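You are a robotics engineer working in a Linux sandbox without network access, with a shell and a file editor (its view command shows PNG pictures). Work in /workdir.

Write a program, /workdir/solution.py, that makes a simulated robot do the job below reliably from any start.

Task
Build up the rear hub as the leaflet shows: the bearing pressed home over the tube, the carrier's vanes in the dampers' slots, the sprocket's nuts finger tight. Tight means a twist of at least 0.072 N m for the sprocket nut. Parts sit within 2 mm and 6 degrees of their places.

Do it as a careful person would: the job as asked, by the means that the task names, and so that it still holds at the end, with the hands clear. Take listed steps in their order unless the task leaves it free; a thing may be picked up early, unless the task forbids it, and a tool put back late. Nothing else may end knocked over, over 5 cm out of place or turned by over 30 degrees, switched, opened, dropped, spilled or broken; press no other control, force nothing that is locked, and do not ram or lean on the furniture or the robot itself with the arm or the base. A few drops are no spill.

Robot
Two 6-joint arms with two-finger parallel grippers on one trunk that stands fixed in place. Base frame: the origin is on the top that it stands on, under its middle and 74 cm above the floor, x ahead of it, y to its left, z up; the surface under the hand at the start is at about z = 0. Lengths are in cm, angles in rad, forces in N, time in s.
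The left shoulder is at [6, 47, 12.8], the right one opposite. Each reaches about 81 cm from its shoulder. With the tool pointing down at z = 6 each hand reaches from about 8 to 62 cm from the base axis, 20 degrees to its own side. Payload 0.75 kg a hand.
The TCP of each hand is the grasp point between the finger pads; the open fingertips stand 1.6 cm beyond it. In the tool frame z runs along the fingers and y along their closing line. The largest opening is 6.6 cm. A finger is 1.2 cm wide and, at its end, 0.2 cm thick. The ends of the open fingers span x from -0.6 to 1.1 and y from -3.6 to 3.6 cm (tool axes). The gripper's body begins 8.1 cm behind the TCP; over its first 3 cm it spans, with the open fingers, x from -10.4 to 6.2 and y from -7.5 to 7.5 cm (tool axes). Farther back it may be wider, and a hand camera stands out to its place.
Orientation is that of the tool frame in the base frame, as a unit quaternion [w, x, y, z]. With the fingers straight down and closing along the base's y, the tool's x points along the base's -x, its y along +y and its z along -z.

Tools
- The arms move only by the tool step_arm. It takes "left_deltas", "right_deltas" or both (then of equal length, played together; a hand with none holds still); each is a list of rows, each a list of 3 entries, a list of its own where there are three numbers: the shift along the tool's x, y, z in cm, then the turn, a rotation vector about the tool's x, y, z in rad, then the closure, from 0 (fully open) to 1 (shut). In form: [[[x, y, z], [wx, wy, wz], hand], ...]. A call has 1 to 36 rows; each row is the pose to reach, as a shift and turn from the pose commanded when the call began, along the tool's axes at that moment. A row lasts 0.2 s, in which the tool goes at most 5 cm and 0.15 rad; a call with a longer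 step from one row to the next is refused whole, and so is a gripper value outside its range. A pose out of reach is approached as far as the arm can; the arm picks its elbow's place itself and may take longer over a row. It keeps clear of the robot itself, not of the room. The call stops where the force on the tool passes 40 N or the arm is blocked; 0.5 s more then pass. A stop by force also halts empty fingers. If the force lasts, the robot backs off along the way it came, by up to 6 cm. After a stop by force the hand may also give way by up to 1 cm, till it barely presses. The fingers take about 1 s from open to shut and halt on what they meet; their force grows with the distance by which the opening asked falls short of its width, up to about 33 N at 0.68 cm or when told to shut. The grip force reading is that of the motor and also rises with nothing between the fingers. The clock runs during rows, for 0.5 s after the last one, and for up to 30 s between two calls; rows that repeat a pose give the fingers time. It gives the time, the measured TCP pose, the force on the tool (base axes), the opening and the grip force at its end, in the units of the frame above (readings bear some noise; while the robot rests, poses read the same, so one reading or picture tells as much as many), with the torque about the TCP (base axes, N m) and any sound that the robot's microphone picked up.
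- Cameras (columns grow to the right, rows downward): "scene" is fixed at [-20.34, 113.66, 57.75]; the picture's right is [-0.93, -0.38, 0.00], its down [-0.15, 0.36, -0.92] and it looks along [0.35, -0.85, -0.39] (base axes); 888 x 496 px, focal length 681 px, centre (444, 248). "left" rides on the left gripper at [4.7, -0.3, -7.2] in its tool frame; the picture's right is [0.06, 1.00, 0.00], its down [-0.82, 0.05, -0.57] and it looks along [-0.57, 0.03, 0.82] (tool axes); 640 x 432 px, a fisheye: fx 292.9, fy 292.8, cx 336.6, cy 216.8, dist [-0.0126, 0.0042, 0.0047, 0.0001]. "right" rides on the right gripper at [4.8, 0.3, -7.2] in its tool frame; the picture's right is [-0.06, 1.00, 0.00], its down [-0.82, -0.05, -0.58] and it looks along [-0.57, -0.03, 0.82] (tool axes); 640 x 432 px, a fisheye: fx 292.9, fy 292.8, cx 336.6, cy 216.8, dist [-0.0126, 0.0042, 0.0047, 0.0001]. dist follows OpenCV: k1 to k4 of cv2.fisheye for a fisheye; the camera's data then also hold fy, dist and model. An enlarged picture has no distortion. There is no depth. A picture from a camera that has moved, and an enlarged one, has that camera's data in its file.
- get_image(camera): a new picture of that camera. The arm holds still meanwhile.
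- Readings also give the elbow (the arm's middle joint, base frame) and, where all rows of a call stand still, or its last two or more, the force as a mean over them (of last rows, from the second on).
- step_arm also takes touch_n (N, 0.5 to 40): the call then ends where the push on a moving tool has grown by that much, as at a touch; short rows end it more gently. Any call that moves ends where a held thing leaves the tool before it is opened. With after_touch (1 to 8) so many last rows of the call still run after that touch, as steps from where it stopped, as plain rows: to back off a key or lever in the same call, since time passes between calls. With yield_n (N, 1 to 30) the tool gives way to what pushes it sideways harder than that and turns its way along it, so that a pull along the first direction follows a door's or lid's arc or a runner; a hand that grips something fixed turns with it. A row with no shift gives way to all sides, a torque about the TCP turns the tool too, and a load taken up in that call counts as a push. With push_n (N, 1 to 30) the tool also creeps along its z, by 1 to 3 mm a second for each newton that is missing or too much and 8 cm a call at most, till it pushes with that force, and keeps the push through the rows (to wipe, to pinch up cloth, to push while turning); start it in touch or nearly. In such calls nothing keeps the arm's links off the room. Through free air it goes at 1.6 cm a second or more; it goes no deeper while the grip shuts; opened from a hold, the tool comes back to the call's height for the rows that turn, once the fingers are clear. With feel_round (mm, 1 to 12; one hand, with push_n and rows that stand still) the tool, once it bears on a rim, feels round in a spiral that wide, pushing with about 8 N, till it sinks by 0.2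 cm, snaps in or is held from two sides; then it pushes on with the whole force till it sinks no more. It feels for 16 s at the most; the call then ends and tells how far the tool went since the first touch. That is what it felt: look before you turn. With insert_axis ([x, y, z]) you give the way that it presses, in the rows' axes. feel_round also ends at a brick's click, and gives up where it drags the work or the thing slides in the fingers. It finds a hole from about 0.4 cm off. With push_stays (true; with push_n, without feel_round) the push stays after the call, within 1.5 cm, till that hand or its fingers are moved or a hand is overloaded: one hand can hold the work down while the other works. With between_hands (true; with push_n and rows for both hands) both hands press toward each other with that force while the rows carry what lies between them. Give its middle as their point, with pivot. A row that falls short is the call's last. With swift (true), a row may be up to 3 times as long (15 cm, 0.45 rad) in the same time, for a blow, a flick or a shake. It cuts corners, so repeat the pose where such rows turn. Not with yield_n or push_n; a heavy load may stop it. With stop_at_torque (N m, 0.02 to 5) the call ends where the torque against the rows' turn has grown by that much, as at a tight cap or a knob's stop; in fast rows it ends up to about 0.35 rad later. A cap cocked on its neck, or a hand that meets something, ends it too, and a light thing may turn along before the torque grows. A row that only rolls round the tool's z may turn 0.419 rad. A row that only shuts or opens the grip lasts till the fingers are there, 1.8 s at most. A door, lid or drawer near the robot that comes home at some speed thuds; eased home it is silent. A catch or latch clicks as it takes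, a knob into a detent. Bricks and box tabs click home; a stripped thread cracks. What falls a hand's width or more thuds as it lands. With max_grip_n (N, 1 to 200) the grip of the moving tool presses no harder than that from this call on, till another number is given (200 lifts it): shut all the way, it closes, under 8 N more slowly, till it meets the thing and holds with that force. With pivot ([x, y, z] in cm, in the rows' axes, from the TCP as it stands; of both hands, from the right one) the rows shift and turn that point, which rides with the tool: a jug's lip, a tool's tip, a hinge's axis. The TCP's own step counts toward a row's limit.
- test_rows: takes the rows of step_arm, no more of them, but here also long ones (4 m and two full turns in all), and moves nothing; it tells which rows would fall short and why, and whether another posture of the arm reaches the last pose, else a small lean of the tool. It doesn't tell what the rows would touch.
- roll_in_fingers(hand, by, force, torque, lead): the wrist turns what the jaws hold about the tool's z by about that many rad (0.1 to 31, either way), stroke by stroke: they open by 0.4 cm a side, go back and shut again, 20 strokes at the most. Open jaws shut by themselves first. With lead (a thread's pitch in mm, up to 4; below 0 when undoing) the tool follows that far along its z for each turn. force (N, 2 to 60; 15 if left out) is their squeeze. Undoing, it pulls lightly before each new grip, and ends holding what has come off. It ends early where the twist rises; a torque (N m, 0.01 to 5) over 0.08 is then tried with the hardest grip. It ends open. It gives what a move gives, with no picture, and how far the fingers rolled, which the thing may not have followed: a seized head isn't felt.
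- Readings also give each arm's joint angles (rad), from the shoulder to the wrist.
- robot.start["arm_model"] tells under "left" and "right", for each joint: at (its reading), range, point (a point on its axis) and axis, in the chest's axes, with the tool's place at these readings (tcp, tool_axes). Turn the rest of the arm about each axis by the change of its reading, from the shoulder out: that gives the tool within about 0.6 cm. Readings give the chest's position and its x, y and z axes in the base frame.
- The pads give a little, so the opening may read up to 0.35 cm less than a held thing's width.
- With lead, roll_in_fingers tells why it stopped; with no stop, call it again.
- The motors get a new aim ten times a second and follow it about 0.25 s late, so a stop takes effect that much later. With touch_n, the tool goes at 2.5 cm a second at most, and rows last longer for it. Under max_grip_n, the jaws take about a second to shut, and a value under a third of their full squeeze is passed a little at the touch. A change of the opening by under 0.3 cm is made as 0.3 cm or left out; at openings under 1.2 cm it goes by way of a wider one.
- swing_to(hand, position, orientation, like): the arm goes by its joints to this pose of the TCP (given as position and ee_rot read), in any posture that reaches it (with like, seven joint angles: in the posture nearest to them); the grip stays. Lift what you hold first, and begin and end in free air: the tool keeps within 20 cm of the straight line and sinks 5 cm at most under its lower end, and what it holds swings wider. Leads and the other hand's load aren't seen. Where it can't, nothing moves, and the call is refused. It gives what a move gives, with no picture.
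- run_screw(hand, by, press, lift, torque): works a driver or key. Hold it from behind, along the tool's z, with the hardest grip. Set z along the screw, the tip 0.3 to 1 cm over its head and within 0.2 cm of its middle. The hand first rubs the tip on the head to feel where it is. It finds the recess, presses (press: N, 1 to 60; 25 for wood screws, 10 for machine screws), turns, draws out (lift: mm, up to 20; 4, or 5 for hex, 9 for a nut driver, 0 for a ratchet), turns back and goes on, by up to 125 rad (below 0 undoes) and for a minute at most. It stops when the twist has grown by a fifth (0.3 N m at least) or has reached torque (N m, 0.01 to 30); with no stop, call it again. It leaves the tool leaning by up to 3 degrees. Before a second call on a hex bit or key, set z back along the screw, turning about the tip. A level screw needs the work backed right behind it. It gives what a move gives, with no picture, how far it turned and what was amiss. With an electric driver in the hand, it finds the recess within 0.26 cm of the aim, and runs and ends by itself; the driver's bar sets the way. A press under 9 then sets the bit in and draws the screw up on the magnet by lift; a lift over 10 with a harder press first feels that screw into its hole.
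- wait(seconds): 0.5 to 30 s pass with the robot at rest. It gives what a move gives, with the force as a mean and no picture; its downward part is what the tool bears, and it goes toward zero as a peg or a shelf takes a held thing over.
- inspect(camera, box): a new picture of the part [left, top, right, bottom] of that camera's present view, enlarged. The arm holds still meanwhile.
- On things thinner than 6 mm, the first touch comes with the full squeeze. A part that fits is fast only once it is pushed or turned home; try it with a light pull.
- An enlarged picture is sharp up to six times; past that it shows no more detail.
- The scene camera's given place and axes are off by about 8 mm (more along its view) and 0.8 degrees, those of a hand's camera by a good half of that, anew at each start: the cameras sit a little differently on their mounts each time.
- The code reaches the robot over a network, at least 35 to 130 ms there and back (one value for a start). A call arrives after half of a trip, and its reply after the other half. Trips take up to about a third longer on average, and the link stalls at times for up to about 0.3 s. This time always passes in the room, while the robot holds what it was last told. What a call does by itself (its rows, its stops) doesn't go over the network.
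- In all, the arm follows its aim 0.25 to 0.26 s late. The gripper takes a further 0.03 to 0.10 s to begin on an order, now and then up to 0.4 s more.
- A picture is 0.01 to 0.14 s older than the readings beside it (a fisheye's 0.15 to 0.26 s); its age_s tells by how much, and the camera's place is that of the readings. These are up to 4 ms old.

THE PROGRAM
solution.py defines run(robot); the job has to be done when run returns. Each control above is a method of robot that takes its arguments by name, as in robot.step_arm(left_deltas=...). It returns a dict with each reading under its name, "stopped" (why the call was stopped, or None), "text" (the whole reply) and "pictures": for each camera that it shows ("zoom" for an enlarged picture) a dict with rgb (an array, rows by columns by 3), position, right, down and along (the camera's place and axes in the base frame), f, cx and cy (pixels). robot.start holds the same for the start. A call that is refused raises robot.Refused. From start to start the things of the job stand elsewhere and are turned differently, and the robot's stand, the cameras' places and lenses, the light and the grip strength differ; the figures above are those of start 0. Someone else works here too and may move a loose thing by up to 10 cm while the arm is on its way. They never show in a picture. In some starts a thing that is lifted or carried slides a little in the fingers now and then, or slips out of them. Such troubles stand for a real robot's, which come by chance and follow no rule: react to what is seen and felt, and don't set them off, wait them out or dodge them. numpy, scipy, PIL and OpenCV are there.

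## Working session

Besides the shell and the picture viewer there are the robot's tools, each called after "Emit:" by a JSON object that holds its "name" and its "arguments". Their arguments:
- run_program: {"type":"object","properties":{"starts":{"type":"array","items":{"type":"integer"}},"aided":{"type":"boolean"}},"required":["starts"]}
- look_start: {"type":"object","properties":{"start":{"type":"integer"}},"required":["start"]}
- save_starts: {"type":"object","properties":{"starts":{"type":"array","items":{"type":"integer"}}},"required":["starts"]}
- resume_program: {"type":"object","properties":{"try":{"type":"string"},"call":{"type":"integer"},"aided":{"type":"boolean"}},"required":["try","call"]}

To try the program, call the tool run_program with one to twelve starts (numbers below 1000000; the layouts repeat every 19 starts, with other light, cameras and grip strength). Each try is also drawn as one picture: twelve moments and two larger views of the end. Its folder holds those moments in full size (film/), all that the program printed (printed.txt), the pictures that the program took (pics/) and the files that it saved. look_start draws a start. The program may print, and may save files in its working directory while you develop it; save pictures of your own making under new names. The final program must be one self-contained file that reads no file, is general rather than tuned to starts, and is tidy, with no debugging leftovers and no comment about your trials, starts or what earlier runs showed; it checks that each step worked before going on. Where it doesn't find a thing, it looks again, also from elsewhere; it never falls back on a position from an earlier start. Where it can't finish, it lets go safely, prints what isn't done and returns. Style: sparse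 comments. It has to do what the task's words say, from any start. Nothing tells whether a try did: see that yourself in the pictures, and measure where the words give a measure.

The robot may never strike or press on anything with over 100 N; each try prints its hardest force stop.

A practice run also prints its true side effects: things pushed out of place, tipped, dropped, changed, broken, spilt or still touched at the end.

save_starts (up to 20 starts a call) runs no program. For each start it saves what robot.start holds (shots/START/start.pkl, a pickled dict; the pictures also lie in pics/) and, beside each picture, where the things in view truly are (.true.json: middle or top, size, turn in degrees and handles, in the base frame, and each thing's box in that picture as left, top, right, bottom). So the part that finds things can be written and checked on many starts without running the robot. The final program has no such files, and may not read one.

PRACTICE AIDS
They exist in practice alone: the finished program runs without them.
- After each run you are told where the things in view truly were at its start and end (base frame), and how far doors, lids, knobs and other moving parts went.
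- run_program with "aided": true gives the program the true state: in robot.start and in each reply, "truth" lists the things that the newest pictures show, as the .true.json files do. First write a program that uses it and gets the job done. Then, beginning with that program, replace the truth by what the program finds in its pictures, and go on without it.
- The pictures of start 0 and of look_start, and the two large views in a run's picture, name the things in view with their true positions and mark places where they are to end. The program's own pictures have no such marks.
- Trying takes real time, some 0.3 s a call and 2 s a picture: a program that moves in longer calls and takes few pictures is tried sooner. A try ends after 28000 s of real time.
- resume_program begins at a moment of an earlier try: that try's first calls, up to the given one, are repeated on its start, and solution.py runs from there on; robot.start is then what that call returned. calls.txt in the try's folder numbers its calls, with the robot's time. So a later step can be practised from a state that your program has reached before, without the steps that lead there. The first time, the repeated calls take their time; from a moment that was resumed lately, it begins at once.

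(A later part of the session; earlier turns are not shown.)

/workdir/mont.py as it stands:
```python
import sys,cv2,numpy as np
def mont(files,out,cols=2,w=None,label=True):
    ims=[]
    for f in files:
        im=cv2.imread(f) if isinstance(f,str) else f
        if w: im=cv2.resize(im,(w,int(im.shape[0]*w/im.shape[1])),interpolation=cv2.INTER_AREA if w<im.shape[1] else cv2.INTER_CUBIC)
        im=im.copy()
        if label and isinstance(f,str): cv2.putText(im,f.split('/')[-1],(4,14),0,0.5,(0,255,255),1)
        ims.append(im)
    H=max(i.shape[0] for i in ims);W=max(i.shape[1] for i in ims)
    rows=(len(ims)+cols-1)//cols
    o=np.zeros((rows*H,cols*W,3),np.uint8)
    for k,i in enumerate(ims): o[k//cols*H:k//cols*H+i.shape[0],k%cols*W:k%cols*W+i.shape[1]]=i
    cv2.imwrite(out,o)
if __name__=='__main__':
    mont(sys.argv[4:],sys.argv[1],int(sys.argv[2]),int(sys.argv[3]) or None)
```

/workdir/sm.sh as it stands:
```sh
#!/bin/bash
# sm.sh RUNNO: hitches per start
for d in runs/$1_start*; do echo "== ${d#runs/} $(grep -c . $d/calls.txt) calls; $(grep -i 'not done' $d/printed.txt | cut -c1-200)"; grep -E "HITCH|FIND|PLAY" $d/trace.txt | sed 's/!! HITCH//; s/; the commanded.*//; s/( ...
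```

```bash
cd /workdir && ./sm.sh 041 60 2>&1 | sed -n '/start275/,/start276/p' | tail -25; ./sm.sh 041 60 | sed -n '/start278/,$p'; sed -n '1,60p' runs/041_start276/trace.txt | cut -c1-200
```

```text
 474 forced drop nut (26.82 2.66 12.44 | -142.2 tilt 0.6) hub dist 4.4
 477 the nut slipped out of the fingers
 490 FIND nut askew (25.88 4.94 9.38 | -76.0 tilt 176.7)
 503 the nut sits badly in the fingers
 522 FIND nut askew (26.38 15.63 0.85 | 90.9 tilt 93.9)
 627 forced drop nut (22.20 -4.41 11.49 | -169.4 tilt 0.9) hub dist 3.9
 630 the nut slipped out of the fingers
 644 FIND nut askew (23.94 -4.46 9.28 | -157.5 tilt 169.9)
 678 FIND nut askew (23.54 -18.18 0.80 | 9.0 tilt 74.1)
 680 the nut is not where it was
 693 FIND nut askew (24.54 -18.02 0.86 | -165.5 tilt 100.2)
 696 the nut is not where it was
 709 FIND nut askew (23.48 -18.18 0.81 | 3.7 tilt 77.7)
 712 the nut is not where it was
 725 FIND nut askew (24.50 -18.05 0.86 | 101.8 tilt 99.4)
 727 the nut is not where it was
 740 FIND nut askew (24.52 -18.05 0.86 | -170.9 tilt 101.0)
 742 the nut is not where it was
 755 FIND nut askew (24.52 -18.03 0.86 | -169.2 tilt 100.4)
 757 the nut is not where it was
 770 FIND nut askew (24.57 -18.09 0.86 | -172.2 tilt 100.2)
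 772 the nut is not where it was
 785 FIND nut askew (24.51 -18.06 0.86 | -171.5 tilt 99.9)
 958 PLAY [0.00 -0.00 0.32 deg | -0.04 -0.09 0.00]
== 041_start276 779 calls; 
== 041_start278 867 calls; 
 104 forced drop bearing (20.25 0.31 1.41 | 44.9 tilt 0.5) hub dist 13.2
 107 the bearing slipped out of the fingers
 121 FIND bearing (20.26 0.34 0.00 | 0.3 tilt 0.0)
 134 forced drop bearing (19.95 -0.55 5.92 | 46.3 tilt 0.3) hub dist 13.7
 137 the bearing slipped out of the fingers
 151 FIND bearing (19.20 -0.32 0.00 | 0.0 tilt 0.0)
 224 forced drop tube (28.24 -8.21 8.48 | 59.5 tilt 0.7) hub dist 8.3
 227 the tube slipped out of the fingers
 240 FIND tube (27.89 -8.12 0.00 | -0.0 tilt 0.0)
 308 the bearing is not in its seat
 320 FIND bearing fitted (21.01 0.76 5.90 | -0.8 tilt 0.0)
 446 forced drop damper (21.11 4.56 6.39 | 89.5 tilt 0.9) hub dist 3.9
 449 the damper slipped out of the fingers
 464 FIND damper fitted (20.99 4.53 4.71 | 89.3 tilt 0.0)
 502 forced drop sprocket (33.79 19.07 5.37 | 82.1 tilt 0.3) hub dist 22.4
 505 the sprocket slipped out of the fingers
 519 FIND sprocket askew (33.72 19.17 2.27 | 171.1 tilt 0.2)
 537 forced drop sprocket (45.80 36.02 1.39 | -112.2 tilt 0.4) hub dist 43.2
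 540 the sprocket slipped out of the fingers
 554 FIND sprocket (45.76 36.08 0.00 | 67.6 tilt 0.0)
 866 PLAY [0.00 0.00 0.50 deg | -0.02 0.03 -0.00]
== 041_start279 764 calls; 
 83 forced drop tube (19.89 -0.13 8.99 | 62.7 tilt 0.5) hub dist 0.2
 86 the tube slipped out of the fingers
 101 FIND tube askew (12.71 3.35 0.82 | 44.9 tilt 90.0)
 142 the hub is not where it was
 359 forced drop carrier (25.76 -2.09 8.25 | -1.7 tilt 0.6) hub dist 0.0
 362 the carrier slipped out of the fingers
 375 FIND carrier fitted (25.75 -2.07 5.49 | -91.7 tilt 0.0)
 631 forced drop nut (31.70 5.31 11.08 | -138.4 tilt 1.3) hub dist 9.4
 634 the nut slipped out of the fingers
 647 FIND nut (31.34 7.57 0.00 | -16.7 tilt 0.0)
 745 PLAY [0.00 0.00 0.06 deg | 0.11 -0.16 0.00]
 763 PLAY [0.00 0.00 0.20 deg | -0.04 -0.01 0.00]
== 041_start280 742 calls; 
 125 forced drop bearing (21.08 -4.02 8.33 | 66.9 tilt 0.9) hub dist 3.0
 128 the bearing slipped out of the fingers
 142 FIND bearing askew (18.79 -3.85 5.78 | 0.2 tilt 33.9)
 337 forced drop carrier (33.76 -26.19 0.60 | -3.3 tilt 0.6) hub dist 26.1
 340 the carrier slipped out of the fingers
 354 FIND carrier (33.90 -26.30 0.00 | 86.8 tilt 0.0)
 365 forced drop carrier (34.05 -25.60 3.39 | -2.3 tilt 0.4) hub dist 25.7
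 368 the carrier slipped out of the fingers
 382 FIND carrier (32.15 -27.16 0.00 | 93.1 tilt 0.0)
 721 PLAY [-0.00 0.00 -0.43 deg | 0.00 -0.14 -0.00]
 741 PLAY [0.00 -0.00 0.07 deg | -0.05 0.01 0.00]
== 041_start286 721 calls; 
 299 forced drop carrier (29.38 -10.46 9.53 | 4.5 tilt 0.2) hub dist 14.3
 302 the carrier slipped out of the fingers
 315 FIND carrier (29.44 -10.21 0.00 | 94.5 tilt 0.0)
 611 the nut is out of reach
 702 PLAY [-0.00 0.00 0.29 deg | -0.13 -0.03 -0.00]
 720 PLAY [-0.00 0.00 -0.08 deg | 0.02 -0.04 -0.00]
   0 STEP 0 new [] t 0
  57    match r hub 0.80 n441 [-0.11 -0.04 -0.26 deg | 0.14 0.05 -0.05] true d(-0.5 -0.1) z[0.0, 7.1] yaw -0 tilt 0
  59    match r carrier 0.78 n377 [0.25 -0.15 -0.03 deg | -0.05 0.07 0.03] true d(-0.2 -0.1) z[0.0, 4.6] yaw 1 tilt 0
  61    match r carrier 0.72 n376 [0.05 0.26 -0.05 deg | -0.04 -0.01 0.02] true d(-0.2 0.0) z[0.0, 4.6] yaw 1 tilt 0
  63    match r carrier 0.73 n376 [0.06 0.37 -0.07 deg | -0.11 -0.10 0.02] true d(-0.1 0.1) z[0.0, 4.6] yaw 1 tilt 0
  66    match l hub 0.77 n479 [0.10 -0.19 -0.01 deg | -0.01 -0.01 -0.07] true d(-0.4 0.0) z[0.0, 7.1] yaw -0 tilt 0
  68    match l hub 0.74 n479 [0.24 -0.23 -0.05 deg | 0.04 0.04 -0.06] true d(-0.4 -0.0) z[0.0, 7.1] yaw -0 tilt 0
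  70    match l hub 0.76 n482 [0.08 -0.19 -0.06 deg | 0.02 -0.04 -0.07] true d(-0.4 0.1) z[0.0, 7.1] yaw -0 tilt 0
  72    match l hub 0.78 n480 [0.18 0.01 0.01 deg | -0.09 0.02 -0.06] true d(-0.3 0.0) z[0.0, 7.1] yaw -0 tilt 0
  72    stock 18 missing []
  72    found hub(14,13) car(39,-24) spr(40,16) tub(35,-44) bea(37,-36) dam(9,-8) nut(23,25) dam(21,-26) nut(29,22) dam(21,-5) nut(33,2) dam(51,-38) nut(46,0) sta(40,16) [[0.4, -0.1, -0.1, -1.3, -0.8,
  72 STEP 1 insert ['tube'] t 0
  72    lane (array([14.119, 13.103]), array([21.,  0.])) ['damper', 'nut']
  72  GRASP nut left (33.10 1.54 0.00 | 19.3 tilt 0.0) span 53 cost 0.0 q5 0.2 w 1.20/2.8 tilt 0
  74    match l nut 0.71 n128 [-0.05 -0.16 1.32 deg | -0.04 0.03 0.10] true d(-0.3 0.0) z[0.0, 1.1] yaw 0 tilt 0
  81    lower left 0.02 push 1.2
  82    grasped w 1.21 push 0.8 [0.00 0.00 0.00 deg | 0.00 0.08 0.12]
  83  SET DOWN nut
  85    held 0.08/0.65 slid 0.05 [-0.02 0.06 0.44 deg | -0.00 0.03 0.12] w 1.21 true d(-0.3 0.1) z[2.3, 3.4] yaw 0 tilt 1
  90    lower left 0.45 push 8.6
  90    let go (33.78 27.94 0.15 | -111.9 tilt 0.2) hand tilt 0
  92    lane (array([14.119, 13.103]), array([21.,  0.])) ['damper']
  92  GRASP damper right (21.10 -4.77 0.00 | 151.4 tilt 0.0) span 45 cost 0.0 q5 -0.3 w 2.98/4.8 tilt 0
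  95    match r damper 0.72 n132 [0.67 0.29 0.09 deg | -0.13 0.25 -0.08] true d(-0.4 0.0) z[0.0, 2.4] yaw 0 tilt 0
 100    lower left 0.03 push 0.7
 101    grasped w 2.98 push 3.0 [0.00 0.00 -0.00 deg | 0.05 -0.11 0.17]
 102  SET DOWN damper
 104    held 0.09/0.84 slid 0.09 [-0.04 0.46 -0.02 deg | 0.05 -0.13 0.23] w 2.98 true d(-0.3 0.0) z[2.7, 5.1] yaw 0 tilt 1
 110    lower left 0.29 push 15.3
 110    let go (28.03 -18.00 -0.03 | 109.3 tilt 0.2) hand tilt 1
 112    lane (array([14.119, 13.103]), array([21.,  0.])) []
 112  GRASP hub left (14.12 13.10 0.00 | 13.4 tilt 0.0) span 35 cost 0.0 q5 1.0 w 4.70/6.4 tilt 0
 115    match l hub 0.79 n450 [0.02 -0.06 0.05 deg | -0.01 -0.04 -0.02] true d(-0.4 0.0) z[0.0, 7.1] yaw -0 tilt 0
 121    lower left -0.14 push 1.4
 122    grasped w 4.77 push 7.0 [0.00 0.00 -0.00 deg | -0.13 -0.08 0.16]
 122    drag [0.00 0.00 0.00 deg | 4.04 14.24 -0.09]
 123 !! HITCH stopped in row 8 (left hand): the force on the tool passed its limit at 40 N (the readings are from after the stop); the commanded pose is now the measured one
 125    lane (array([14.919, 10.345]), array([21.,  0.])) []
 125  GRASP hub left (14.92 10.34 0.00 | 13.6 tilt 0.0) span 38 cost 0.0 q5 0.8 w 4.70/6.4 tilt 0
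 127    match l hub 0.80 n458 [0.03 -0.15 1.52 deg | 0.10 0.01 0.04] true d(-0.3 0.0) z[0.0, 7.1] yaw -0 tilt 0
 135    lower left 0.00 push 1.1
 136    grasped w 4.62 push 3.1 [0.00 0.00 0.00 deg | 0.11 0.11 0.15]
 136    drag [0.00 0.00 0.00 deg | 5.97 10.41 0.08]
 140    bear 0 z 6.27 [0.0, 3.0, -1.1]  
 140    dragged [1.36 -0.70 0.81 deg | -0.32 0.36 -0.17]
 142    match l hub 0.80 n455 [0.03 -0.10 0.44 deg | 0.14 -0.27 -0.00] true d(-0.3 0.1) z[0.0, 7.1] yaw 0 tilt 0
 142    lane (array([20.746, -0.157]), array([20.746, -0.157])) []
 142  GRASP tube right (34.74 -44.38 0.00 | -0.0 tilt 0.0) span 29 cost 0.0 q5 0.1 w 1.55/3.4 tilt 0
 145    match r tube 0.63 n110 [-0.18 -0.33 0.00 deg | -0.01 -0.01 0.33] true d(-0.0 -0.1) z[0.0, 4.8] yaw 0 tilt 0
 152    lower left -0.05 push 1.5
 153    grasped w 1.58 push 4.5 [0.00 0.00 0.00 deg | -0.10 0.00 0.06]
 155 !! HITCH forced drop tube (35.95 -21.34 5.94 | 42.8 tilt 0.4) hub dist 26.1
 158 !! HITCH the tube slipped out of the fingers
 160  LOOK FOR tube
 166    identify tube 3 [ 36.  -21.3   4. ] 12.0 -> 0.36 ('(36.00 -21.13 2.28 | 0.0 tilt 0.4)', 'true d(-0.2 0.0) z[2.3, 7.1] yaw 0 tilt 0')
 172    identify tube 3 [ 36.  -21.1   4.7] 0.9 -> 0.50 ('(36.00 -21.10 2.33 | 0.0 tilt 0.5)', 'true d(-0.2 0.0) z[2.3, 7.1] yaw 0 tilt 0')
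 172    FIND tube askew  (36.00 -21.10 2.33 | 0.0 tilt 0.5)
 172  GRASP tube right (36.00 -21.10 2.33 | 0.0 tilt 0.5) span 40 cost 0.0 q5 -0.1 w 1.55/3.0 tilt 15
 174    match r tube 0.63 n119 [0.75 -0.44 0.00 deg | 0.04 0.04 0.29] true d(-0.2 0.0) z[2.3, 7.1] yaw 0 tilt 0
 183    lower left 0.03 push -0.3
```

```bash
cd /workdir && sed -n '112,130p' runs/041_start276/calls.txt | cut -c1-300; cat xdev.py | head -80
```

```text
112 213.4 s step_arm
113 216.9 s step_arm
114 221.9 s step_arm
115 221.9 s inspect
116 223.0 s step_arm
117 224.8 s step_arm
118 225.8 s step_arm
119 226.7 s step_arm
120 227.9 s step_arm
121 228.9 s step_arm
122 230.8 s step_arm
123 232.7 s step_arm
124 234.1 s step_arm
125 235.3 s step_arm
126 236.8 s step_arm
127 236.8 s inspect
128 237.9 s step_arm
129 239.7 s step_arm
130 240.6 s step_arm


# ---- trace (dev only)
import traceback as _tb
NAME = {'tube': 'tube', 'bearing': 'bearing', 'damper': 'damper', 'carrier': 'carrier', 'sprocket': 'rear sprocket', 'nut': 'nut', 'hub': 'hub'}
_R = None; _F = None; _J = None
def T_(*a): print('%4d' % _R.n, *a, file=_F, flush=True)
def _true(shape, near):
    L = _R.things(NAME.get(shape.name.split()[-1], '?')) if _R.last_truth else []
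    if not L: return 'unseen'
    t = min(L, key=lambda t: norm(np.array(t['centre']) - near[:3, 3]))
    d = np.array(t['centre'][:2]) - near[:2, 3]
    return 'true d(%.1f %.1f) z%s yaw %.0f tilt %s' % (*d, t['foot_top_z'], np.degrees(wrap(np.radians(t['yaw']) - heading(near), 2 * PI / shape.fold)) if shape.fold else 0, t['tilt'])
def _wrap(cls, name, after=None, before=None):
    old = getattr(cls, name)
    def new(self, *a, **k):
        if before: before(self, *a, **k)
        r = old(self, *a, **k)
        if after: after(r, self, *a, **k)
        return r
    setattr(cls, name, new)
_init = Hitch.__init__
def _hitch(self, *a): _init(self, *a); T_('!! HITCH', str(a[0])[:170])
Hitch.__init__ = _hitch
_wrap(Bench, 'match', lambda m, b, v, t, *a: T_('   match', v.arm.side[0], t.shape.name, '%.2f n%d' % (m.score, m.samples), fd(offset(t.pose, v.pose @ m.pose)), _true(t.shape, v.pose @ m.pose @ frame(t.shape.middle))))
_fit = View.fit; _scores = []
def _fit2(self, *a, **k): m = _fit(self, *a, **k); _scores.append(m.score); del _scores[:-60]; return m
View.fit = _fit2
_wrap(Bench, 'sight_load', lambda r, b, arm: T_('   held %.2f/%.2f slid %.2f' % (_scores[0], max(_scores[1:]), r), fd(offset(inv(arm.grip.pose), arm.held)), 'w %.2f' % arm.width, _true(arm.load.shape, arm.hand @ arm.held @ frame(arm.load.shape.middle))), lambda *a: _scores.clear())
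_wrap(Bench, 'grasp', lambda r, b, t, arm, g, p: T_('   grasped w %.2f push %.1f' % (arm.width, arm.push), fd(offset(inv(g.pose), arm.held))), lambda b, t, arm, g, p: T_(' GRASP', t.shape.name, arm.side, fmt(t.pose), 'span %.0f cost %.1f q5 %.1f w %.2f/%.1f tilt %.0f' % (arm.span(t.pose), g.cost, arm.links.joints(p @ g.pose)[5], g.width, g.opening, np.degrees(tilt(p @ g.pose)))))
_wrap(Arm, 'lower', lambda r, arm, z, *a, **k: T_('   lower', 'left %.2f push %.1f' % (arm.height - z, arm.push)))
_wrap(Arm, 'bear', lambda r, arm, f, n: T_('   bear', f, 'z %.2f' % arm.height, _R.log[-1][2][arm.side + '_contact_force'], arm.sounds, (arm.stopped or '')[:90]))
_wrap(Arm, 'roll', lambda r, arm, a, p, **k: ('stop_at_torque' in k or 0 < a < 0.2) and T_('   roll %.2f q5 %.2f z %.2f Mz %.2f w %.2f' % (a, arm.q[5], arm.height, arm.twist, arm.width), _R.log[-1][2][arm.side + '_contact_force'], (arm.stopped or '')[29:62]))
_wrap(Arm, 'feel_round', lambda r, arm: T_('   feel z %.2f' % arm.height, (arm.stopped or '')[29:110]))
_wrap(Bench, 'set_down', None, lambda b, arm, lane=None: T_(' SET DOWN', arm.load.shape.name))
_wrap(Table, 'identify', lambda r, b, sh, views, c, spread, *a: T_('   identify', sh.name, len(views), c.round(1), '%.1f -> %.2f' % (spread, r[0]), r[1] is not None and (fmt(r[1]), _true(sh, r[1] @ frame(sh.middle)))))
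_wrap(Table, 'note_find', lambda r, b, t, p: T_('   FIND', t.shape.name, 'askew' * t.askew, 'fitted' * t.fitted, fmt(t.pose)))
_wrap(Bench, 'let_go', None, lambda b, arm, rest: T_('   let go', fmt(arm.hand @ arm.held), 'hand tilt %.0f' % np.degrees(tilt(arm.hand))))
_wrap(Bench, 'look_for', None, lambda b, ts: T_(' LOOK FOR', ts[0].shape.name))
_wrap(Table, 'take_stock', lambda r, b, views: T_('   stock', len(views), 'missing', [t.shape.name for t in b.things if not t.known]))
_wrap(Job, 'hub_lane', lambda r, b: T_('   lane', r[0], [t.shape.name for t in r[1]]))
_wrap(Job, 'survey', lambda r, b: T_('   found', ' '.join('%s(%.0f,%.0f)' % (t.shape.name[:3], *t.xy) for t in b.things if t.known), [np.degrees(a.zero).round(1).tolist() for a in b.arms]))
def _state(b): return _pk.dumps({k: v for k, v in b.__dict__.items() if k in ('leaflet', 'doubted')} | dict(arms=[{k: v for k, v in a.__dict__.items() if k not in ('robot', 'lens', 'links', 'load', 'grip', 'finger_matches')} for a in b.arms], things=[dict(t.__dict__, shape=t.shape.name) for t in b.things], doubted=[]))
_states = {}
def _step(b, step, *a):
    global _J
    _J = b; _states[len(_states)] = (_R.n, _state(b)); _pk.dump(_states, open('states.pkl', 'wb')); T_('STEP', len(_states) - 1, step.__name__, [getattr(x, 'name', x) for x in a], 't %.0f' % _R.log[-1][2].get('clock', 0))
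_wrap(Job, 'attempt', None, _step)
_wrap(Job, 'press_peak', None, lambda b, t: T_(' PRESS PEAK', t.shape.name, fmt(t.pose)))
_wrap(Job, 'carrier_play', lambda r, b: T_('   PLAY', fd(r)))
_wrap(Arm, 'drag', lambda r, arm, g: T_('   dragged', fd(offset(arm.hand, g))), lambda arm, g: T_('   drag', fd(offset(arm.hand, g))))
_run = run
def run(robot):
    global _R, _F
    _R = Rec(robot); _F = open('trace.txt', 'w')
    try: _run(_R)
    except Exception: print(_tb.format_exc()[-900:])
    finally:
        _R.save(); print('calls', _R.n, 'hitches', sum('HITCH' in l for l in open('trace.txt')))
```

```bash
cd /workdir && cat lg.py; python3 lg.py runs/041_start276 120 142 2>&1 | cut -c1-260; grep -h -A1 ' drag ' runs/04*/trace.txt runs/03[5-7]*/trace.txt | grep -c drag; grep -h 'passed its limit' runs/0[34]*/trace.txt | cut -c1-120
```

```text
import pickle,sys,numpy as np
L=pickle.load(open(sys.argv[1]+'/log.pkl','rb'));a,b=int(sys.argv[2]),int(sys.argv[3]);s=sys.argv[4] if len(sys.argv)>4 else None
for i in range(a,min(b+1,len(L))):
    n,k,r=L[i]
    side=s or ('left' if 'left_deltas' in k else 'right' if 'right_deltas' in k else k.get('camera','left'))
    rows=k.get(side+'_deltas')
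    d='' if not rows else 'n%d last %s %s c%.2f'%(len(rows),np.round(rows[-1][0],2),np.round(rows[-1][1],2),rows[-1][2])
    o={x:y for x,y in k.items() if 'deltas' not in x}
    print(i,n,side[0],d,o,'t',r.get('clock'),'p',r.get(side+'_position'),'F',r.get(side+'_contact_force'),'M',r.get(side+'_moment'),'w',r.get(side+'_width'),'q6',(r.get(side+'_joint angles') or [0])[-1],r.get('heard') or '',(r.get('stopped') or '')[:60])
120 step_arm l n3 last [-0.01 -0.    0.57] [ 0. -0.  0.] c0.03 {} t 227.9 p [14.03, 13.2, 7.73] F [0.2, -0.4, 1.2] M [0.12, 0.02, -0.01] w 6.35 q6 -1.016  
121 step_arm l n2 last [-0.   -0.    0.08] [ 0. -0.  0.] c0.03 {} t 228.9 p [14.04, 13.23, 7.51] F [0.3, 0.7, 1.4] M [0.06, 0.0, -0.02] w 6.35 q6 -1.016  
122 step_arm l n1 last [0. 0. 0.] [0. 0. 0.] c1.00 {} t 230.8 p [13.96, 13.22, 7.49] F [0.7, -0.1, 7.0] M [0.3, 0.1, 0.04] w 4.77 q6 -1.011  
123 step_arm l n23 last [-4.32 14.18 -0.12] [ 0.  0. -0.] c1.00 {} t 232.7 p [14.82, 10.42, 7.5] F [2.4, -3.8, 2.9] M [0.16, 0.12, -0.04] w 4.77 q6 -1.019  stopped in row 8 (left hand): the force on the tool passed i
124 step_arm l n1 last [0. 0. 0.] [0. 0. 0.] c0.13 {} t 234.1 p [14.81, 10.42, 7.5] F [-0.7, 0.3, 0.6] M [0.06, 0.0, 0.02] w 5.77 q6 -1.019  
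125 step_arm l n3 last [-0.02  0.15 -3.66] [-0.02 -0.01 -0.  ] c0.13 {} t 235.3 p [14.75, 10.73, 10.37] F [0.0, 0.0, -1.5] M [-0.08, 0.02, -0.02] w 5.77 q6 -1.011  
126 step_arm l n4 last [ 0.03  0.16 -4.56] [-0.02  0.   -0.25] c0.03 {} t 236.8 p [14.9, 10.46, 14.84] F [-0.5, 0.3, -1.8] M [-0.06, -0.01, 0.02] w 6.39 q6 -0.761  
127 inspect l  {'camera': 'left', 'box': [180, 0, 498, 317]} t None p None F None M None w None q6 0  
128 step_arm l n2 last [0.88 0.28 5.47] [ 0.03  0.03 -0.04] c0.03 {} t 237.9 p [15.62, 10.89, 10.7] F [-0.3, -0.5, 1.3] M [0.05, 0.05, 0.02] w 6.39 q6 -0.742  
129 step_arm l n6 last [-0.83 -0.55  1.85] [-0.   -0.01  0.  ] c0.03 {} t 239.7 p [15.07, 10.42, 8.78] F [-0.4, -0.4, 1.1] M [0.12, 0.0, -0.01] w 6.39 q6 -0.723  
130 step_arm l n2 last [ 0.06 -0.13  0.26] [0. 0. 0.] c0.03 {} t 240.6 p [14.97, 10.47, 8.54] F [-0.2, -0.1, 1.5] M [-0.03, 0.03, 0.01] w 6.39 q6 -0.719  
131 step_arm l n2 last [0.05 0.   0.17] [0. 0. 0.] c0.03 {} t 241.6 p [14.91, 10.48, 8.35] F [-0.2, -0.1, 1.0] M [0.08, 0.02, 0.0] w 6.39 q6 -0.719  
132 step_arm l n2 last [0.12 0.09 0.1 ] [ 0.  0. -0.] c0.03 {} t 242.6 p [14.92, 10.51, 8.3] F [-0.2, -0.6, 1.6] M [0.08, 0.01, -0.01] w 6.39 q6 -0.719  
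133 step_arm l n2 last [0.04 0.06 0.07] [-0. -0.  0.] c0.03 {} t 243.5 p [14.93, 10.54, 8.25] F [-0.5, -0.3, 0.7] M [0.08, 0.03, -0.01] w 6.39 q6 -0.721  
134 step_arm l n2 last [0.02 0.05 0.05] [-0. -0.  0.] c0.03 {} t 244.5 p [15.02, 10.54, 8.13] F [0.7, -1.3, 1.7] M [0.04, 0.01, 0.02] w 6.39 q6 -0.723  
135 step_arm l n2 last [ 0.03 -0.04  0.41] [0. 0. 0.] c0.03 {} t 245.5 p [15.03, 10.59, 7.72] F [-0.2, 0.1, 1.1] M [0.07, 0.02, 0.0] w 6.39 q6 -0.723  
136 step_arm l n1 last [0. 0. 0.] [0. 0. 0.] c1.00 {} t 247.1 p [15.06, 10.63, 7.57] F [-0.4, 1.3, 3.1] M [-0.19, -0.61, 0.05] w 4.62 q6 -0.726  
137 step_arm l n19 last [-6.19 10.3  -0.24] [ 0.  0. -0.] c1.00 {} t 251.5 p [20.33, 0.53, 7.5] F [-5.1, 10.6, 3.2] M [-0.33, -0.47, 0.11] w 4.62 q6 -0.796  
138 step_arm l n3 last [0.13 0.8  0.  ] [ 0.  0. -0.] c1.00 {} t 252.7 p [20.71, 0.0, 7.5] F [-6.7, 9.2, 3.4] M [-0.42, -0.65, 0.09] w 4.65 q6 -0.806  
139 step_arm l n1 last [0. 0. 0.] [0. 0. 0.] c0.03 {} t 254.5 p [20.52, 0.1, 7.55] F [0.0, 2.4, 0.3] M [0.04, -0.02, -0.02] w 6.42 q6 -0.805  
140 step_arm l n5 last [-0.7  -1.07 -0.84] [ 0.01 -0.    0.01] c0.03 {} t 256.1 p [20.64, 0.14, 7.72] F [0.0, 3.0, -1.1] M [-0.07, -0.03, 0.0] w 6.42 q6 -0.805  
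141 step_arm l n8 last [ 0.3  -0.12 -8.15] [-0.01 -0.01 -0.01] c0.03 {} t 258.4 p [20.57, 0.17, 14.8] F [0.6, -0.2, -1.2] M [-0.08, -0.07, 0.01] w 6.42 q6 -0.806  
142 inspect l  {'camera': 'left', 'box': [172, 0, 516, 344]} t None p None F None M None w None q6 0  
61
 254    bear 48 z 7.70 [-0.1, -1.3, 3.7]  stopped in row 3 (left hand): the force on the tool passed its limit at 43 N (
 271    bear 48 z 7.52 [-1.0, 0.2, 5.7]  stopped in row 3 (left hand): the force on the tool passed its limit at 43 N (t
 285    bear 48 z 7.36 [-0.2, -1.3, 5.6]  stopped in row 3 (left hand): the force on the tool passed its limit at 44 N (
 299    bear 48 z 7.08 [1.0, -0.1, 6.4]  stopped in row 3 (left hand): the force on the tool passed its limit at 40 N (t
 129 !! HITCH stopped in row 2 (left hand): the force on the tool passed its limit at 40 N (the readings are from after 
 253    bear 48 z 7.29 [-0.6, 0.5, 5.0]  stopped in row 3 (left hand): the force on the tool passed its limit at 42 N (t
 254    bear 58 z 7.29 [-0.2, 0.2, 5.4]  stopped in row 4 (left hand): the force on the tool passed its limit at 50 N (t
 255    bear 68 z 7.29 [-0.5, -1.0, 4.5]  stopped in row 4 (left hand): the force on the tool passed its limit at 56 N (
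 123 !! HITCH stopped in row 8 (left hand): the force on the tool passed its limit at 40 N (the readings are from after 
```

```bash
cd /workdir && awk '$1>=644 && $1<=815' runs/041_start275/trace.txt | cut -c1-200
```

```text
 644    identify nut 3 [23.9 -4.3  8.8] 0.6 -> 0.24 ('(23.94 -4.46 9.28 | -157.5 tilt 169.9)', 'true d(-0.1 0.1) z[8.2, 9.6] yaw -0 tilt 170')
 644    FIND nut askew  (23.94 -4.46 9.28 | -157.5 tilt 169.9)
 644  GRASP nut right (23.94 -4.46 9.28 | -157.5 tilt 169.9) span 46 cost 2.4 q5 -0.2 w 1.55/3.0 tilt 20
 646    match r nut 0.59 n96 [4.47 -1.77 0.00 deg | -0.02 -0.04 -0.14] true d(-0.2 0.2) z[8.2, 9.6] yaw -0 tilt 170
 654    lower left 0.06 push -0.3
 655    grasped w 1.36 push 0.5 [0.00 -0.00 0.00 deg | 0.09 0.00 0.06]
 656  SET DOWN nut
 658    held 0.07/0.50 slid 0.11 [-3.96 -1.76 -0.55 deg | 0.10 0.00 0.11] w 1.36 true d(-0.3 0.2) z[2.1, 4.4] yaw -25 tilt 98
 664    lower left 0.31 push 7.1
 664    let go (24.68 -17.98 0.87 | -24.7 tilt 99.2) hand tilt 49
 672    identify nut 3 [ 24.2 -18.1   4. ] 12.0 -> 0.23 ('(24.27 -18.52 0.71 | 20.3 tilt 80.9)', 'true d(-0.3 0.0) z[-0.4, 1.9] yaw 24 tilt 103')
 678    identify nut 3 [ 24.1 -18.    0.8] 0.6 -> 0.15 ('(23.54 -18.18 0.62 | 9.0 tilt 74.1)', 'true d(-0.2 0.1) z[-0.4, 1.9] yaw -25 tilt 103')
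 678    FIND nut askew  (23.54 -18.18 0.80 | 9.0 tilt 74.1)
 678  GRASP nut right (23.54 -18.18 0.80 | 9.0 tilt 74.1) span 34 cost 1.7 q5 -2.7 w 1.55/3.0 tilt 44
 680    match r nut 0.13 n132 [0.12 -3.85 4.79 deg | 0.14 0.04 -0.08] true d(-0.2 0.1) z[-0.4, 1.9] yaw 21 tilt 103
 680 !! HITCH the nut is not where it was
 687    identify nut 3 [ 24.  -18.1   4. ] 12.0 -> 0.27 ('(23.37 -17.85 1.13 | 77.0 tilt 84.8)', 'true d(-0.1 -0.2) z[-0.4, 1.9] yaw 27 tilt 103')
 693    identify nut 3 [ 23.9 -17.8   1.2] 0.6 -> 0.13 ('(24.54 -18.02 0.73 | -165.5 tilt 100.2)', 'true d(-0.2 0.1) z[-0.4, 1.9] yaw 29 tilt 103')
 693    FIND nut askew  (24.54 -18.02 0.86 | -165.5 tilt 100.2)
 693  GRASP nut right (24.54 -18.02 0.86 | -165.5 tilt 100.2) span 34 cost 1.7 q5 2.2 w 1.55/3.0 tilt 40
 696    match r nut 0.17 n116 [-9.76 -0.52 -2.56 deg | -0.35 -0.22 -0.19] true d(-0.5 0.2) z[-0.4, 1.9] yaw 17 tilt 103
 696 !! HITCH the nut is not where it was
 703    identify nut 3 [ 24.  -18.1   4. ] 12.0 -> 0.27 ('(23.51 -18.01 0.76 | 30.2 tilt 77.7)', 'true d(-0.2 -0.0) z[-0.4, 1.9] yaw 14 tilt 103')
 709    identify nut 3 [ 24.  -18.    0.9] 0.6 -> 0.12 ('(23.48 -18.18 0.65 | 3.7 tilt 77.7)', 'true d(-0.2 0.1) z[-0.4, 1.9] yaw -20 tilt 103')
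 709    FIND nut askew  (23.48 -18.18 0.81 | 3.7 tilt 77.7)
 709  GRASP nut right (23.48 -18.18 0.81 | 3.7 tilt 77.7) span 34 cost 1.7 q5 -2.7 w 1.55/3.0 tilt 48
 712    match r nut 0.07 n141 [-1.32 -9.07 2.31 deg | 0.38 0.06 -0.58] true d(0.3 0.1) z[-0.4, 1.9] yaw -28 tilt 103
 712 !! HITCH the nut is not where it was
 719    identify nut 3 [ 24.  -18.1   4. ] 12.0 -> 0.30 ('(23.46 -18.04 0.62 | 26.8 tilt 80.8)', 'true d(-0.2 0.0) z[-0.4, 1.9] yaw 17 tilt 103')
 725    identify nut 3 [ 24.  -18.    0.7] 0.6 -> 0.16 ('(24.50 -18.05 0.79 | 101.8 tilt 99.4)', 'true d(-0.2 0.1) z[-0.4, 1.9] yaw 2 tilt 103')
 725    FIND nut askew  (24.50 -18.05 0.86 | 101.8 tilt 99.4)
 725  GRASP nut right (24.50 -18.05 0.86 | 101.8 tilt 99.4) span 34 cost 2.4 q5 -1.5 w 1.55/3.0 tilt 24
 727    match r nut 0.34 n96 [-1.54 -2.10 1.00 deg | -0.04 -0.14 -0.05] true d(-0.2 0.2) z[-0.4, 1.9] yaw 0 tilt 103
 727 !! HITCH the nut is not where it was
 734    identify nut 3 [ 24.  -18.1   4. ] 12.0 -> 0.30 ('(24.47 -18.00 0.84 | -162.0 tilt 95.7)', 'true d(-0.2 0.1) z[-0.4, 1.9] yaw 26 tilt 103')
 740    identify nut 3 [ 24.  -18.1   0.8] 0.6 -> 0.17 ('(24.52 -18.05 0.81 | -170.9 tilt 101.0)', 'true d(-0.2 0.1) z[-0.4, 1.9] yaw -25 tilt 103')
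 740    FIND nut askew  (24.52 -18.05 0.86 | -170.9 tilt 101.0)
 740  GRASP nut right (24.52 -18.05 0.86 | -170.9 tilt 101.0) span 34 cost 1.7 q5 -1.5 w 1.55/3.0 tilt 26
 742    match r nut 0.34 n93 [-0.36 -0.56 0.47 deg | 0.04 -0.11 0.01] true d(-0.2 0.2) z[-0.4, 1.9] yaw -23 tilt 103
 742 !! HITCH the nut is not where it was
 749    identify nut 3 [ 24.  -18.1   4. ] 12.0 -> 0.26 ('(24.47 -18.00 0.85 | 168.0 tilt 95.6)', 'true d(-0.1 0.1) z[-0.4, 1.9] yaw -4 tilt 103')
 755    identify nut 3 [ 23.9 -18.1   0.8] 0.6 -> 0.15 ('(24.52 -18.03 0.72 | -169.2 tilt 100.4)', 'true d(-0.2 0.1) z[-0.4, 1.9] yaw -27 tilt 103')
 755    FIND nut askew  (24.52 -18.03 0.86 | -169.2 tilt 100.4)
 755  GRASP nut right (24.52 -18.03 0.86 | -169.2 tilt 100.4) span 34 cost 1.0 q5 -1.5 w 1.55/3.0 tilt 25
 757    match r nut 0.33 n90 [-0.49 -1.24 0.96 deg | 0.07 -0.17 0.01] true d(-0.2 0.3) z[-0.4, 1.9] yaw -22 tilt 103
 757 !! HITCH the nut is not where it was
 764    identify nut 3 [ 24.  -18.1   4. ] 12.0 -> 0.28 ('(23.49 -18.15 0.77 | 1.1 tilt 78.3)', 'true d(-0.2 0.1) z[-0.4, 1.9] yaw -17 tilt 103')
 770    identify nut 3 [ 24.  -18.1   0.9] 0.6 -> 0.15 ('(24.57 -18.09 0.70 | -172.2 tilt 100.2)', 'true d(-0.3 0.2) z[-0.4, 1.9] yaw -24 tilt 103')
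 770    FIND nut askew  (24.57 -18.09 0.86 | -172.2 tilt 100.2)
 770  GRASP nut right (24.57 -18.09 0.86 | -172.2 tilt 100.2) span 34 cost 1.0 q5 -1.5 w 1.55/3.0 tilt 25
 772    match r nut 0.28 n93 [0.02 -1.24 0.15 deg | 0.06 -0.08 0.04] true d(-0.2 0.2) z[-0.4, 1.9] yaw -23 tilt 103
 772 !! HITCH the nut is not where it was
 779    identify nut 3 [ 24.1 -18.2   4. ] 12.0 -> 0.29 ('(24.50 -17.97 0.80 | -130.2 tilt 95.9)', 'true d(-0.2 0.0) z[-0.4, 1.9] yaw -6 tilt 103')
 785    identify nut 3 [ 24.  -18.    0.7] 0.6 -> 0.16 ('(24.51 -18.06 0.78 | -171.5 tilt 99.9)', 'true d(-0.2 0.1) z[-0.4, 1.9] yaw -25 tilt 103')
 785    FIND nut askew  (24.51 -18.06 0.86 | -171.5 tilt 99.9)
 785  GRASP nut right (24.51 -18.06 0.86 | -171.5 tilt 99.9) span 34 cost 1.0 q5 -1.5 w 1.55/3.0 tilt 25
 787    match r nut 0.36 n90 [-0.04 -1.46 0.47 deg | 0.08 -0.12 -0.01] true d(-0.2 0.2) z[-0.4, 1.9] yaw -22 tilt 103
 794    lower left 0.07 push 1.4
 795    grasped w 1.40 push 3.5 [0.00 0.00 0.00 deg | 0.03 0.00 0.19]
 796  SET DOWN nut
 798    held 0.20/0.75 slid 0.99 [-0.47 -22.88 -0.51 deg | -0.77 0.12 0.33] w 1.40 true d(-1.1 0.3) z[2.1, 4.1] yaw 4 tilt 32
 804    lower left 0.42 push 7.5
 804    let go (24.16 -18.07 1.19 | 179.6 tilt 9.0) hand tilt 43
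 806    lane (array([24.287, -1.104]), array([24.287, -1.104])) []
 806  GRASP nut right (24.16 -18.07 0.00 | 179.6 tilt 0.0) span 34 cost 0.0 q5 0.5 w 1.20/2.8 tilt 0
 809    match r nut 0.66 n129 [0.13 0.28 0.54 deg | 0.51 -0.08 -0.01] true d(-0.1 0.2) z[0.0, 1.1] yaw -0 tilt 0
```

```bash
cd /workdir && cat pic.py; python3 mont.py tmp/n275.png 4 400 $(python3 pic.py runs/041_start275 680 727 742 787 736 738 740 772)
```

```text
# pic.py RUN call... -> paths of the pictures taken at these calls
import sys,pickle,glob,os
def paths(run):
    L=pickle.load(open(run+'/log.pkl','rb'));fs=sorted(f for f in glob.glob(run+'/pics/*.png') if not os.path.basename(f).startswith('000'));fs.sort(key=lambda f:int(os.path.basename(f).split('_')[0]))
    return dict(zip([i for i,l in enumerate(L) if l[0] in('inspect','get_image')],fs))
if __name__=='__main__':
    P=paths(sys.argv[1]); print(' '.join(P[int(c)] for c in sys.argv[2:]))
```

View /workdir/tmp/n275.png

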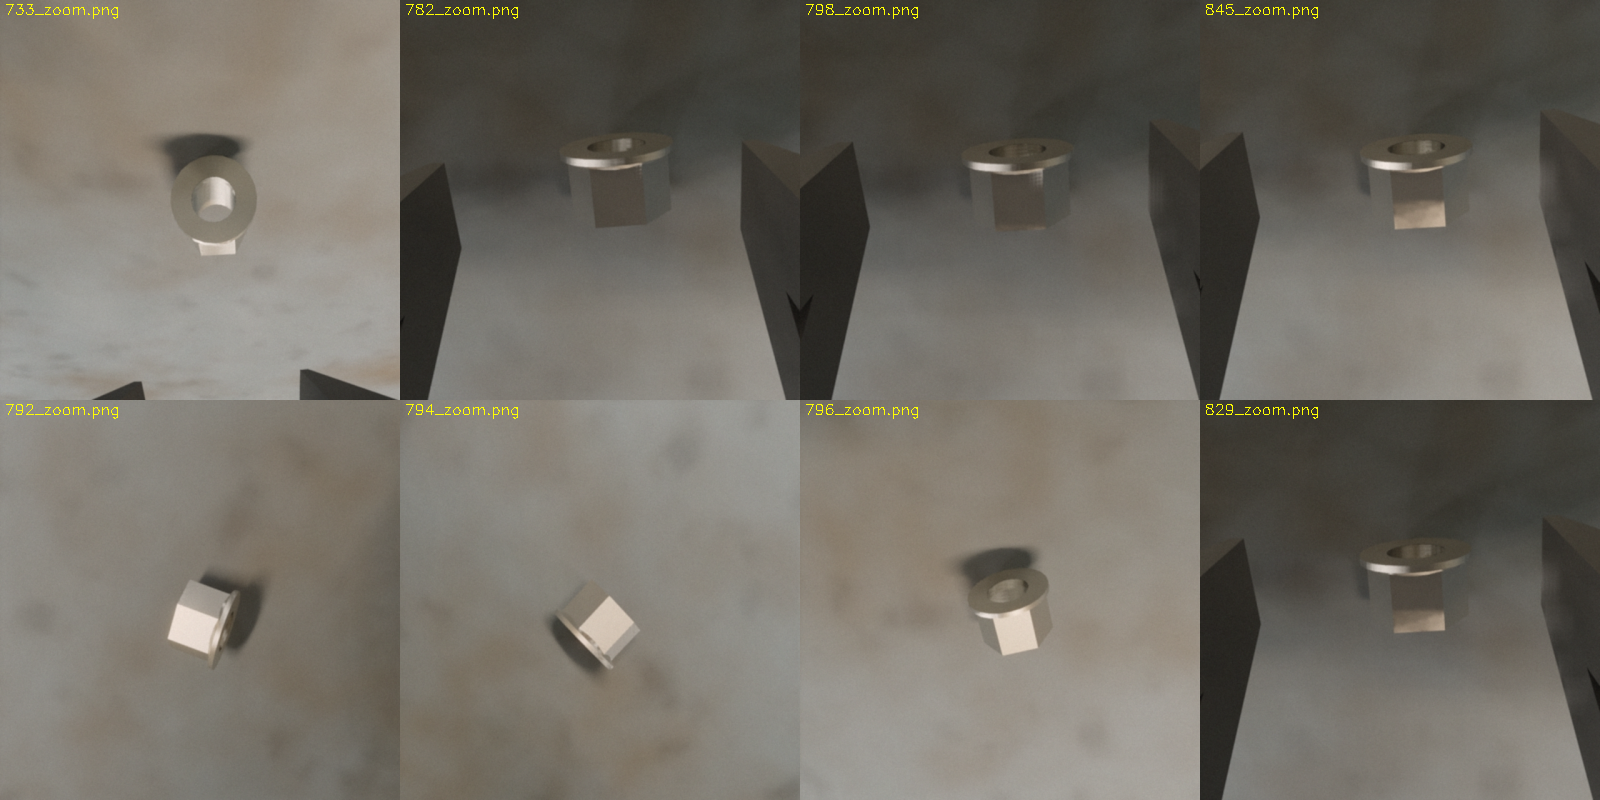

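```bash
cd /workdir && grep -l Traceback runs/0[34]*/printed.txt; cat sub.py; awk 'length>120{print FILENAME":"FNR": "length}' src/*.py | wc -l; awk 'length>120{print FILENAME":"FNR":"$0}' src/*.py
```

```text
def sub(p,*pairs):
    s=open('/workdir/'+p).read()
    for a,b in pairs:
        assert s.count(a)==1,(p,a,s.count(a))
        s=s.replace(a,b)
    open('/workdir/'+p,'w').write(s)
def between(p,a,b):
    s=open('/workdir/'+p).read(); i=s.index(a); return s[i:s.index(b,i)]
37
src/a_geom.py:203:            E, plane = self.showing(self.middle + 25 * direction) - np.r_[self.middle, 0, 0, 0], tipping(direction)[:, :2]
src/a_geom.py:213:        return np.array([tipping(up) @ rot((0, 0, turn)) for up in ups for turn in self.turns[::1 + (len(self.turns) > 3)]])
src/a_geom.py:217:        across, along = (np.arange(-n, n + 1) * self.VOXEL for n in (np.array([self.radius, self.height / 2]) + 0.3) // self.VOXEL)
src/a_geom.py:219:        return (ndimage.distance_transform_edt(~solid) - ndimage.distance_transform_edt(solid) + solid - 0.5) * self.VOXEL
src/a_geom.py:256:    edges = [arc(r, 2.4 + end * z, n) for r, z, n in ((0.595, 2.4, 24), (0.725, 2.4, 16), (0.825, 2.3, 24)) for end in (-1, 1)]
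src/a_geom.py:322:    edges += around([line((0.65, -0.32, 1.04), (0.65, 0.32, 1.04), 6), line((0.65, 0.375, 0.3), (0.65, 0.375, 1), 4)], 6)
src/a_geom.py:335:        return np.select([(abs(x) < 5) & (abs(abs(y) - 3.6) < 0.7), (abs(x) < 0.95) & (abs(y) < 3)], [STAND_TOP, 0.7], 0)
src/b_view.py:113:        """For each sample that shows: how it moves with a turn and shift of the shape, and its edge's offset and strength."""
src/b_view.py:150:        """How well the edges of a shape show, for each of its attitudes (rows) and each spot for its middle (columns)."""
src/b_view.py:164:        index = np.ravel_multi_index((edge_kind(along), outlines[..., 1] + m, outlines[..., 0] + m), (8, 2 * m + 1, 2 * m + 1))
src/b_view.py:165:        picks = sparse.csr_matrix((np.ones(index.size, np.float32), index.ravel(), np.arange(len(R) + 1) * index.shape[1]),
src/b_view.py:174:        flat, free = (cv2.resize(cv2.remap(image, uv, None, cv2.INTER_LINEAR), (size, size), interpolation=cv2.INTER_AREA)
src/b_view.py:178:        power = np.array([xx * c * c + 2 * xy * c * s + yy * s * s for c, s in polar(1, np.arange(8) * PI / 8).T.tolist()])
src/d_arm.py:203:        """Shuts the fingers, and again a little higher if they surely met something else; True if the width is right."""
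src/f_table.py:161:            found = [(view, m) for view in views for m in self.candidates(thing.shape, thing.rest, view, rough=True)[:1]]
src/f_table.py:171:            matches = [view.fit(STAND, C @ pose, (0.005,) * 3 + (0.15,) * 3, [(SPROCKET, C @ self.sprocket.pose)], (4, 3, 2))
src/f_table.py:265:        others = [[(t.shape, inv(view.pose) @ t.pose) for t in self.near(pose[:3, 3], shape.extent + 5)] for view in views]
src/f_table.py:291:        poses = [*hints, *(T for T in level if apart(T, frame(centre)) < spread), *self.guesses(shape, views, centre, spread)]
src/f_table.py:294:            finds += [self.judge(shape, views, pose @ upright(yaw=turn)) for _, pose in finds[:4] for turn in shape.turns]
src/g_grips.py:63:        SPROCKET: [(upright(3.46, 0, 0.3, PI / 2), 1.12, 0), (faces(6.4, 0, 0.3), 0.5, 3), (faces(4.3, 4.3, 0.3), 0.5, 3)],
src/g_grips.py:64:        NUT: [(upright(z=0.7, yaw=PI / 2), NUT_FLATS, 0), (upright(z=0.45), 1.55, 1), (upright(z=0.2, yaw=PI / 2), 1.6, 2),
src/h_bench.py:31:                    if pose[2, :3] @ grip.pose[:3, 2] > np.cos(lean)), key=lambda entry: entry[0], default=(np.inf, None))
src/h_bench.py:45:                cost, pose = self.easiest(arm, poses, grip, self.beneath(thing), self.clearance(thing, thing.pose @ grip.pose))
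src/h_bench.py:57:        return [] if thing.askew else [thing] + [t for t in self.things if t.shape is STAND and thing.rest == STAND.height]
src/h_bench.py:81:        least = [max(end[2, 3] - 1.3 * apart(H, end) for end in (stops[0], stops[-1])) if arm.load else H[2, 3] for H in poses]
src/h_bench.py:136:        poses = [H for H in (self.vantage(arm, point, distance, twist) for twist in (0, 2.1, -2.1, 1, -1)) if H is not None]
src/h_bench.py:257:        arm.line_up(raised(goal, min(over, 0.4) if grip.opening - grip.width > 1.45 else over + 0.2, along), along=along)
src/h_bench.py:278:        thing.pose, thing.askew = overturned(thing.shape, pose) if thing.shape.reversible and pose[2, 2] < 0 else pose, True
src/h_bench.py:295:        return [upright(*grid[i]) for i in np.argsort(cost) if room[i] > 1 and self.off_fixtures(drum(r + 4, 1, grid[i]))]
src/h_bench.py:303:            foot, tips = put(pose, shape.edges[:, :3])[:, 2].min(), put(pose @ grip.pose, hand_points(grip.opening))[:, 2].min()
src/h_bench.py:332:        neighbours = [t for t in self.near(things[0].points, 4, things) if t in self.loose() and t.shape is not SPROCKET]
src/h_bench.py:334:            way = self.plan(group, lambda thing, arm, grip: self.best_rest(arm, thing.shape, grip, spots(thing, arm))[0])
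src/i_job.py:61:            if own or arm.span(self.hub.pose) < other.span(self.hub.pose) and all(other.span(t.pose) > 52 for t in loose):
src/i_job.py:243:        costs = [max(self.effort(arm, H, opening, self.stack) for H in poses(arm)) + 0.5 * arm.parked for arm in self.arms]
src/i_job.py:254:            return upright(*self.hub.xy, self.hub.top, arm.bearing(self.hub.pose) + 0.5 * self.failures) @ frame((0.32, 0, 0))
src/i_job.py:351:                carrier, hub = (self.match(view, t, 0.3, (1e-4, 1e-4, 0.03, 0.2, 0.2, 1e-3)) for t in (self.carrier, self.hub))
src/i_job.py:407:             ('pressing the bearing', job.press_bearing), *((f'damper {n}', job.insert, DAMPER, n) for n in range(1, 5)),
```

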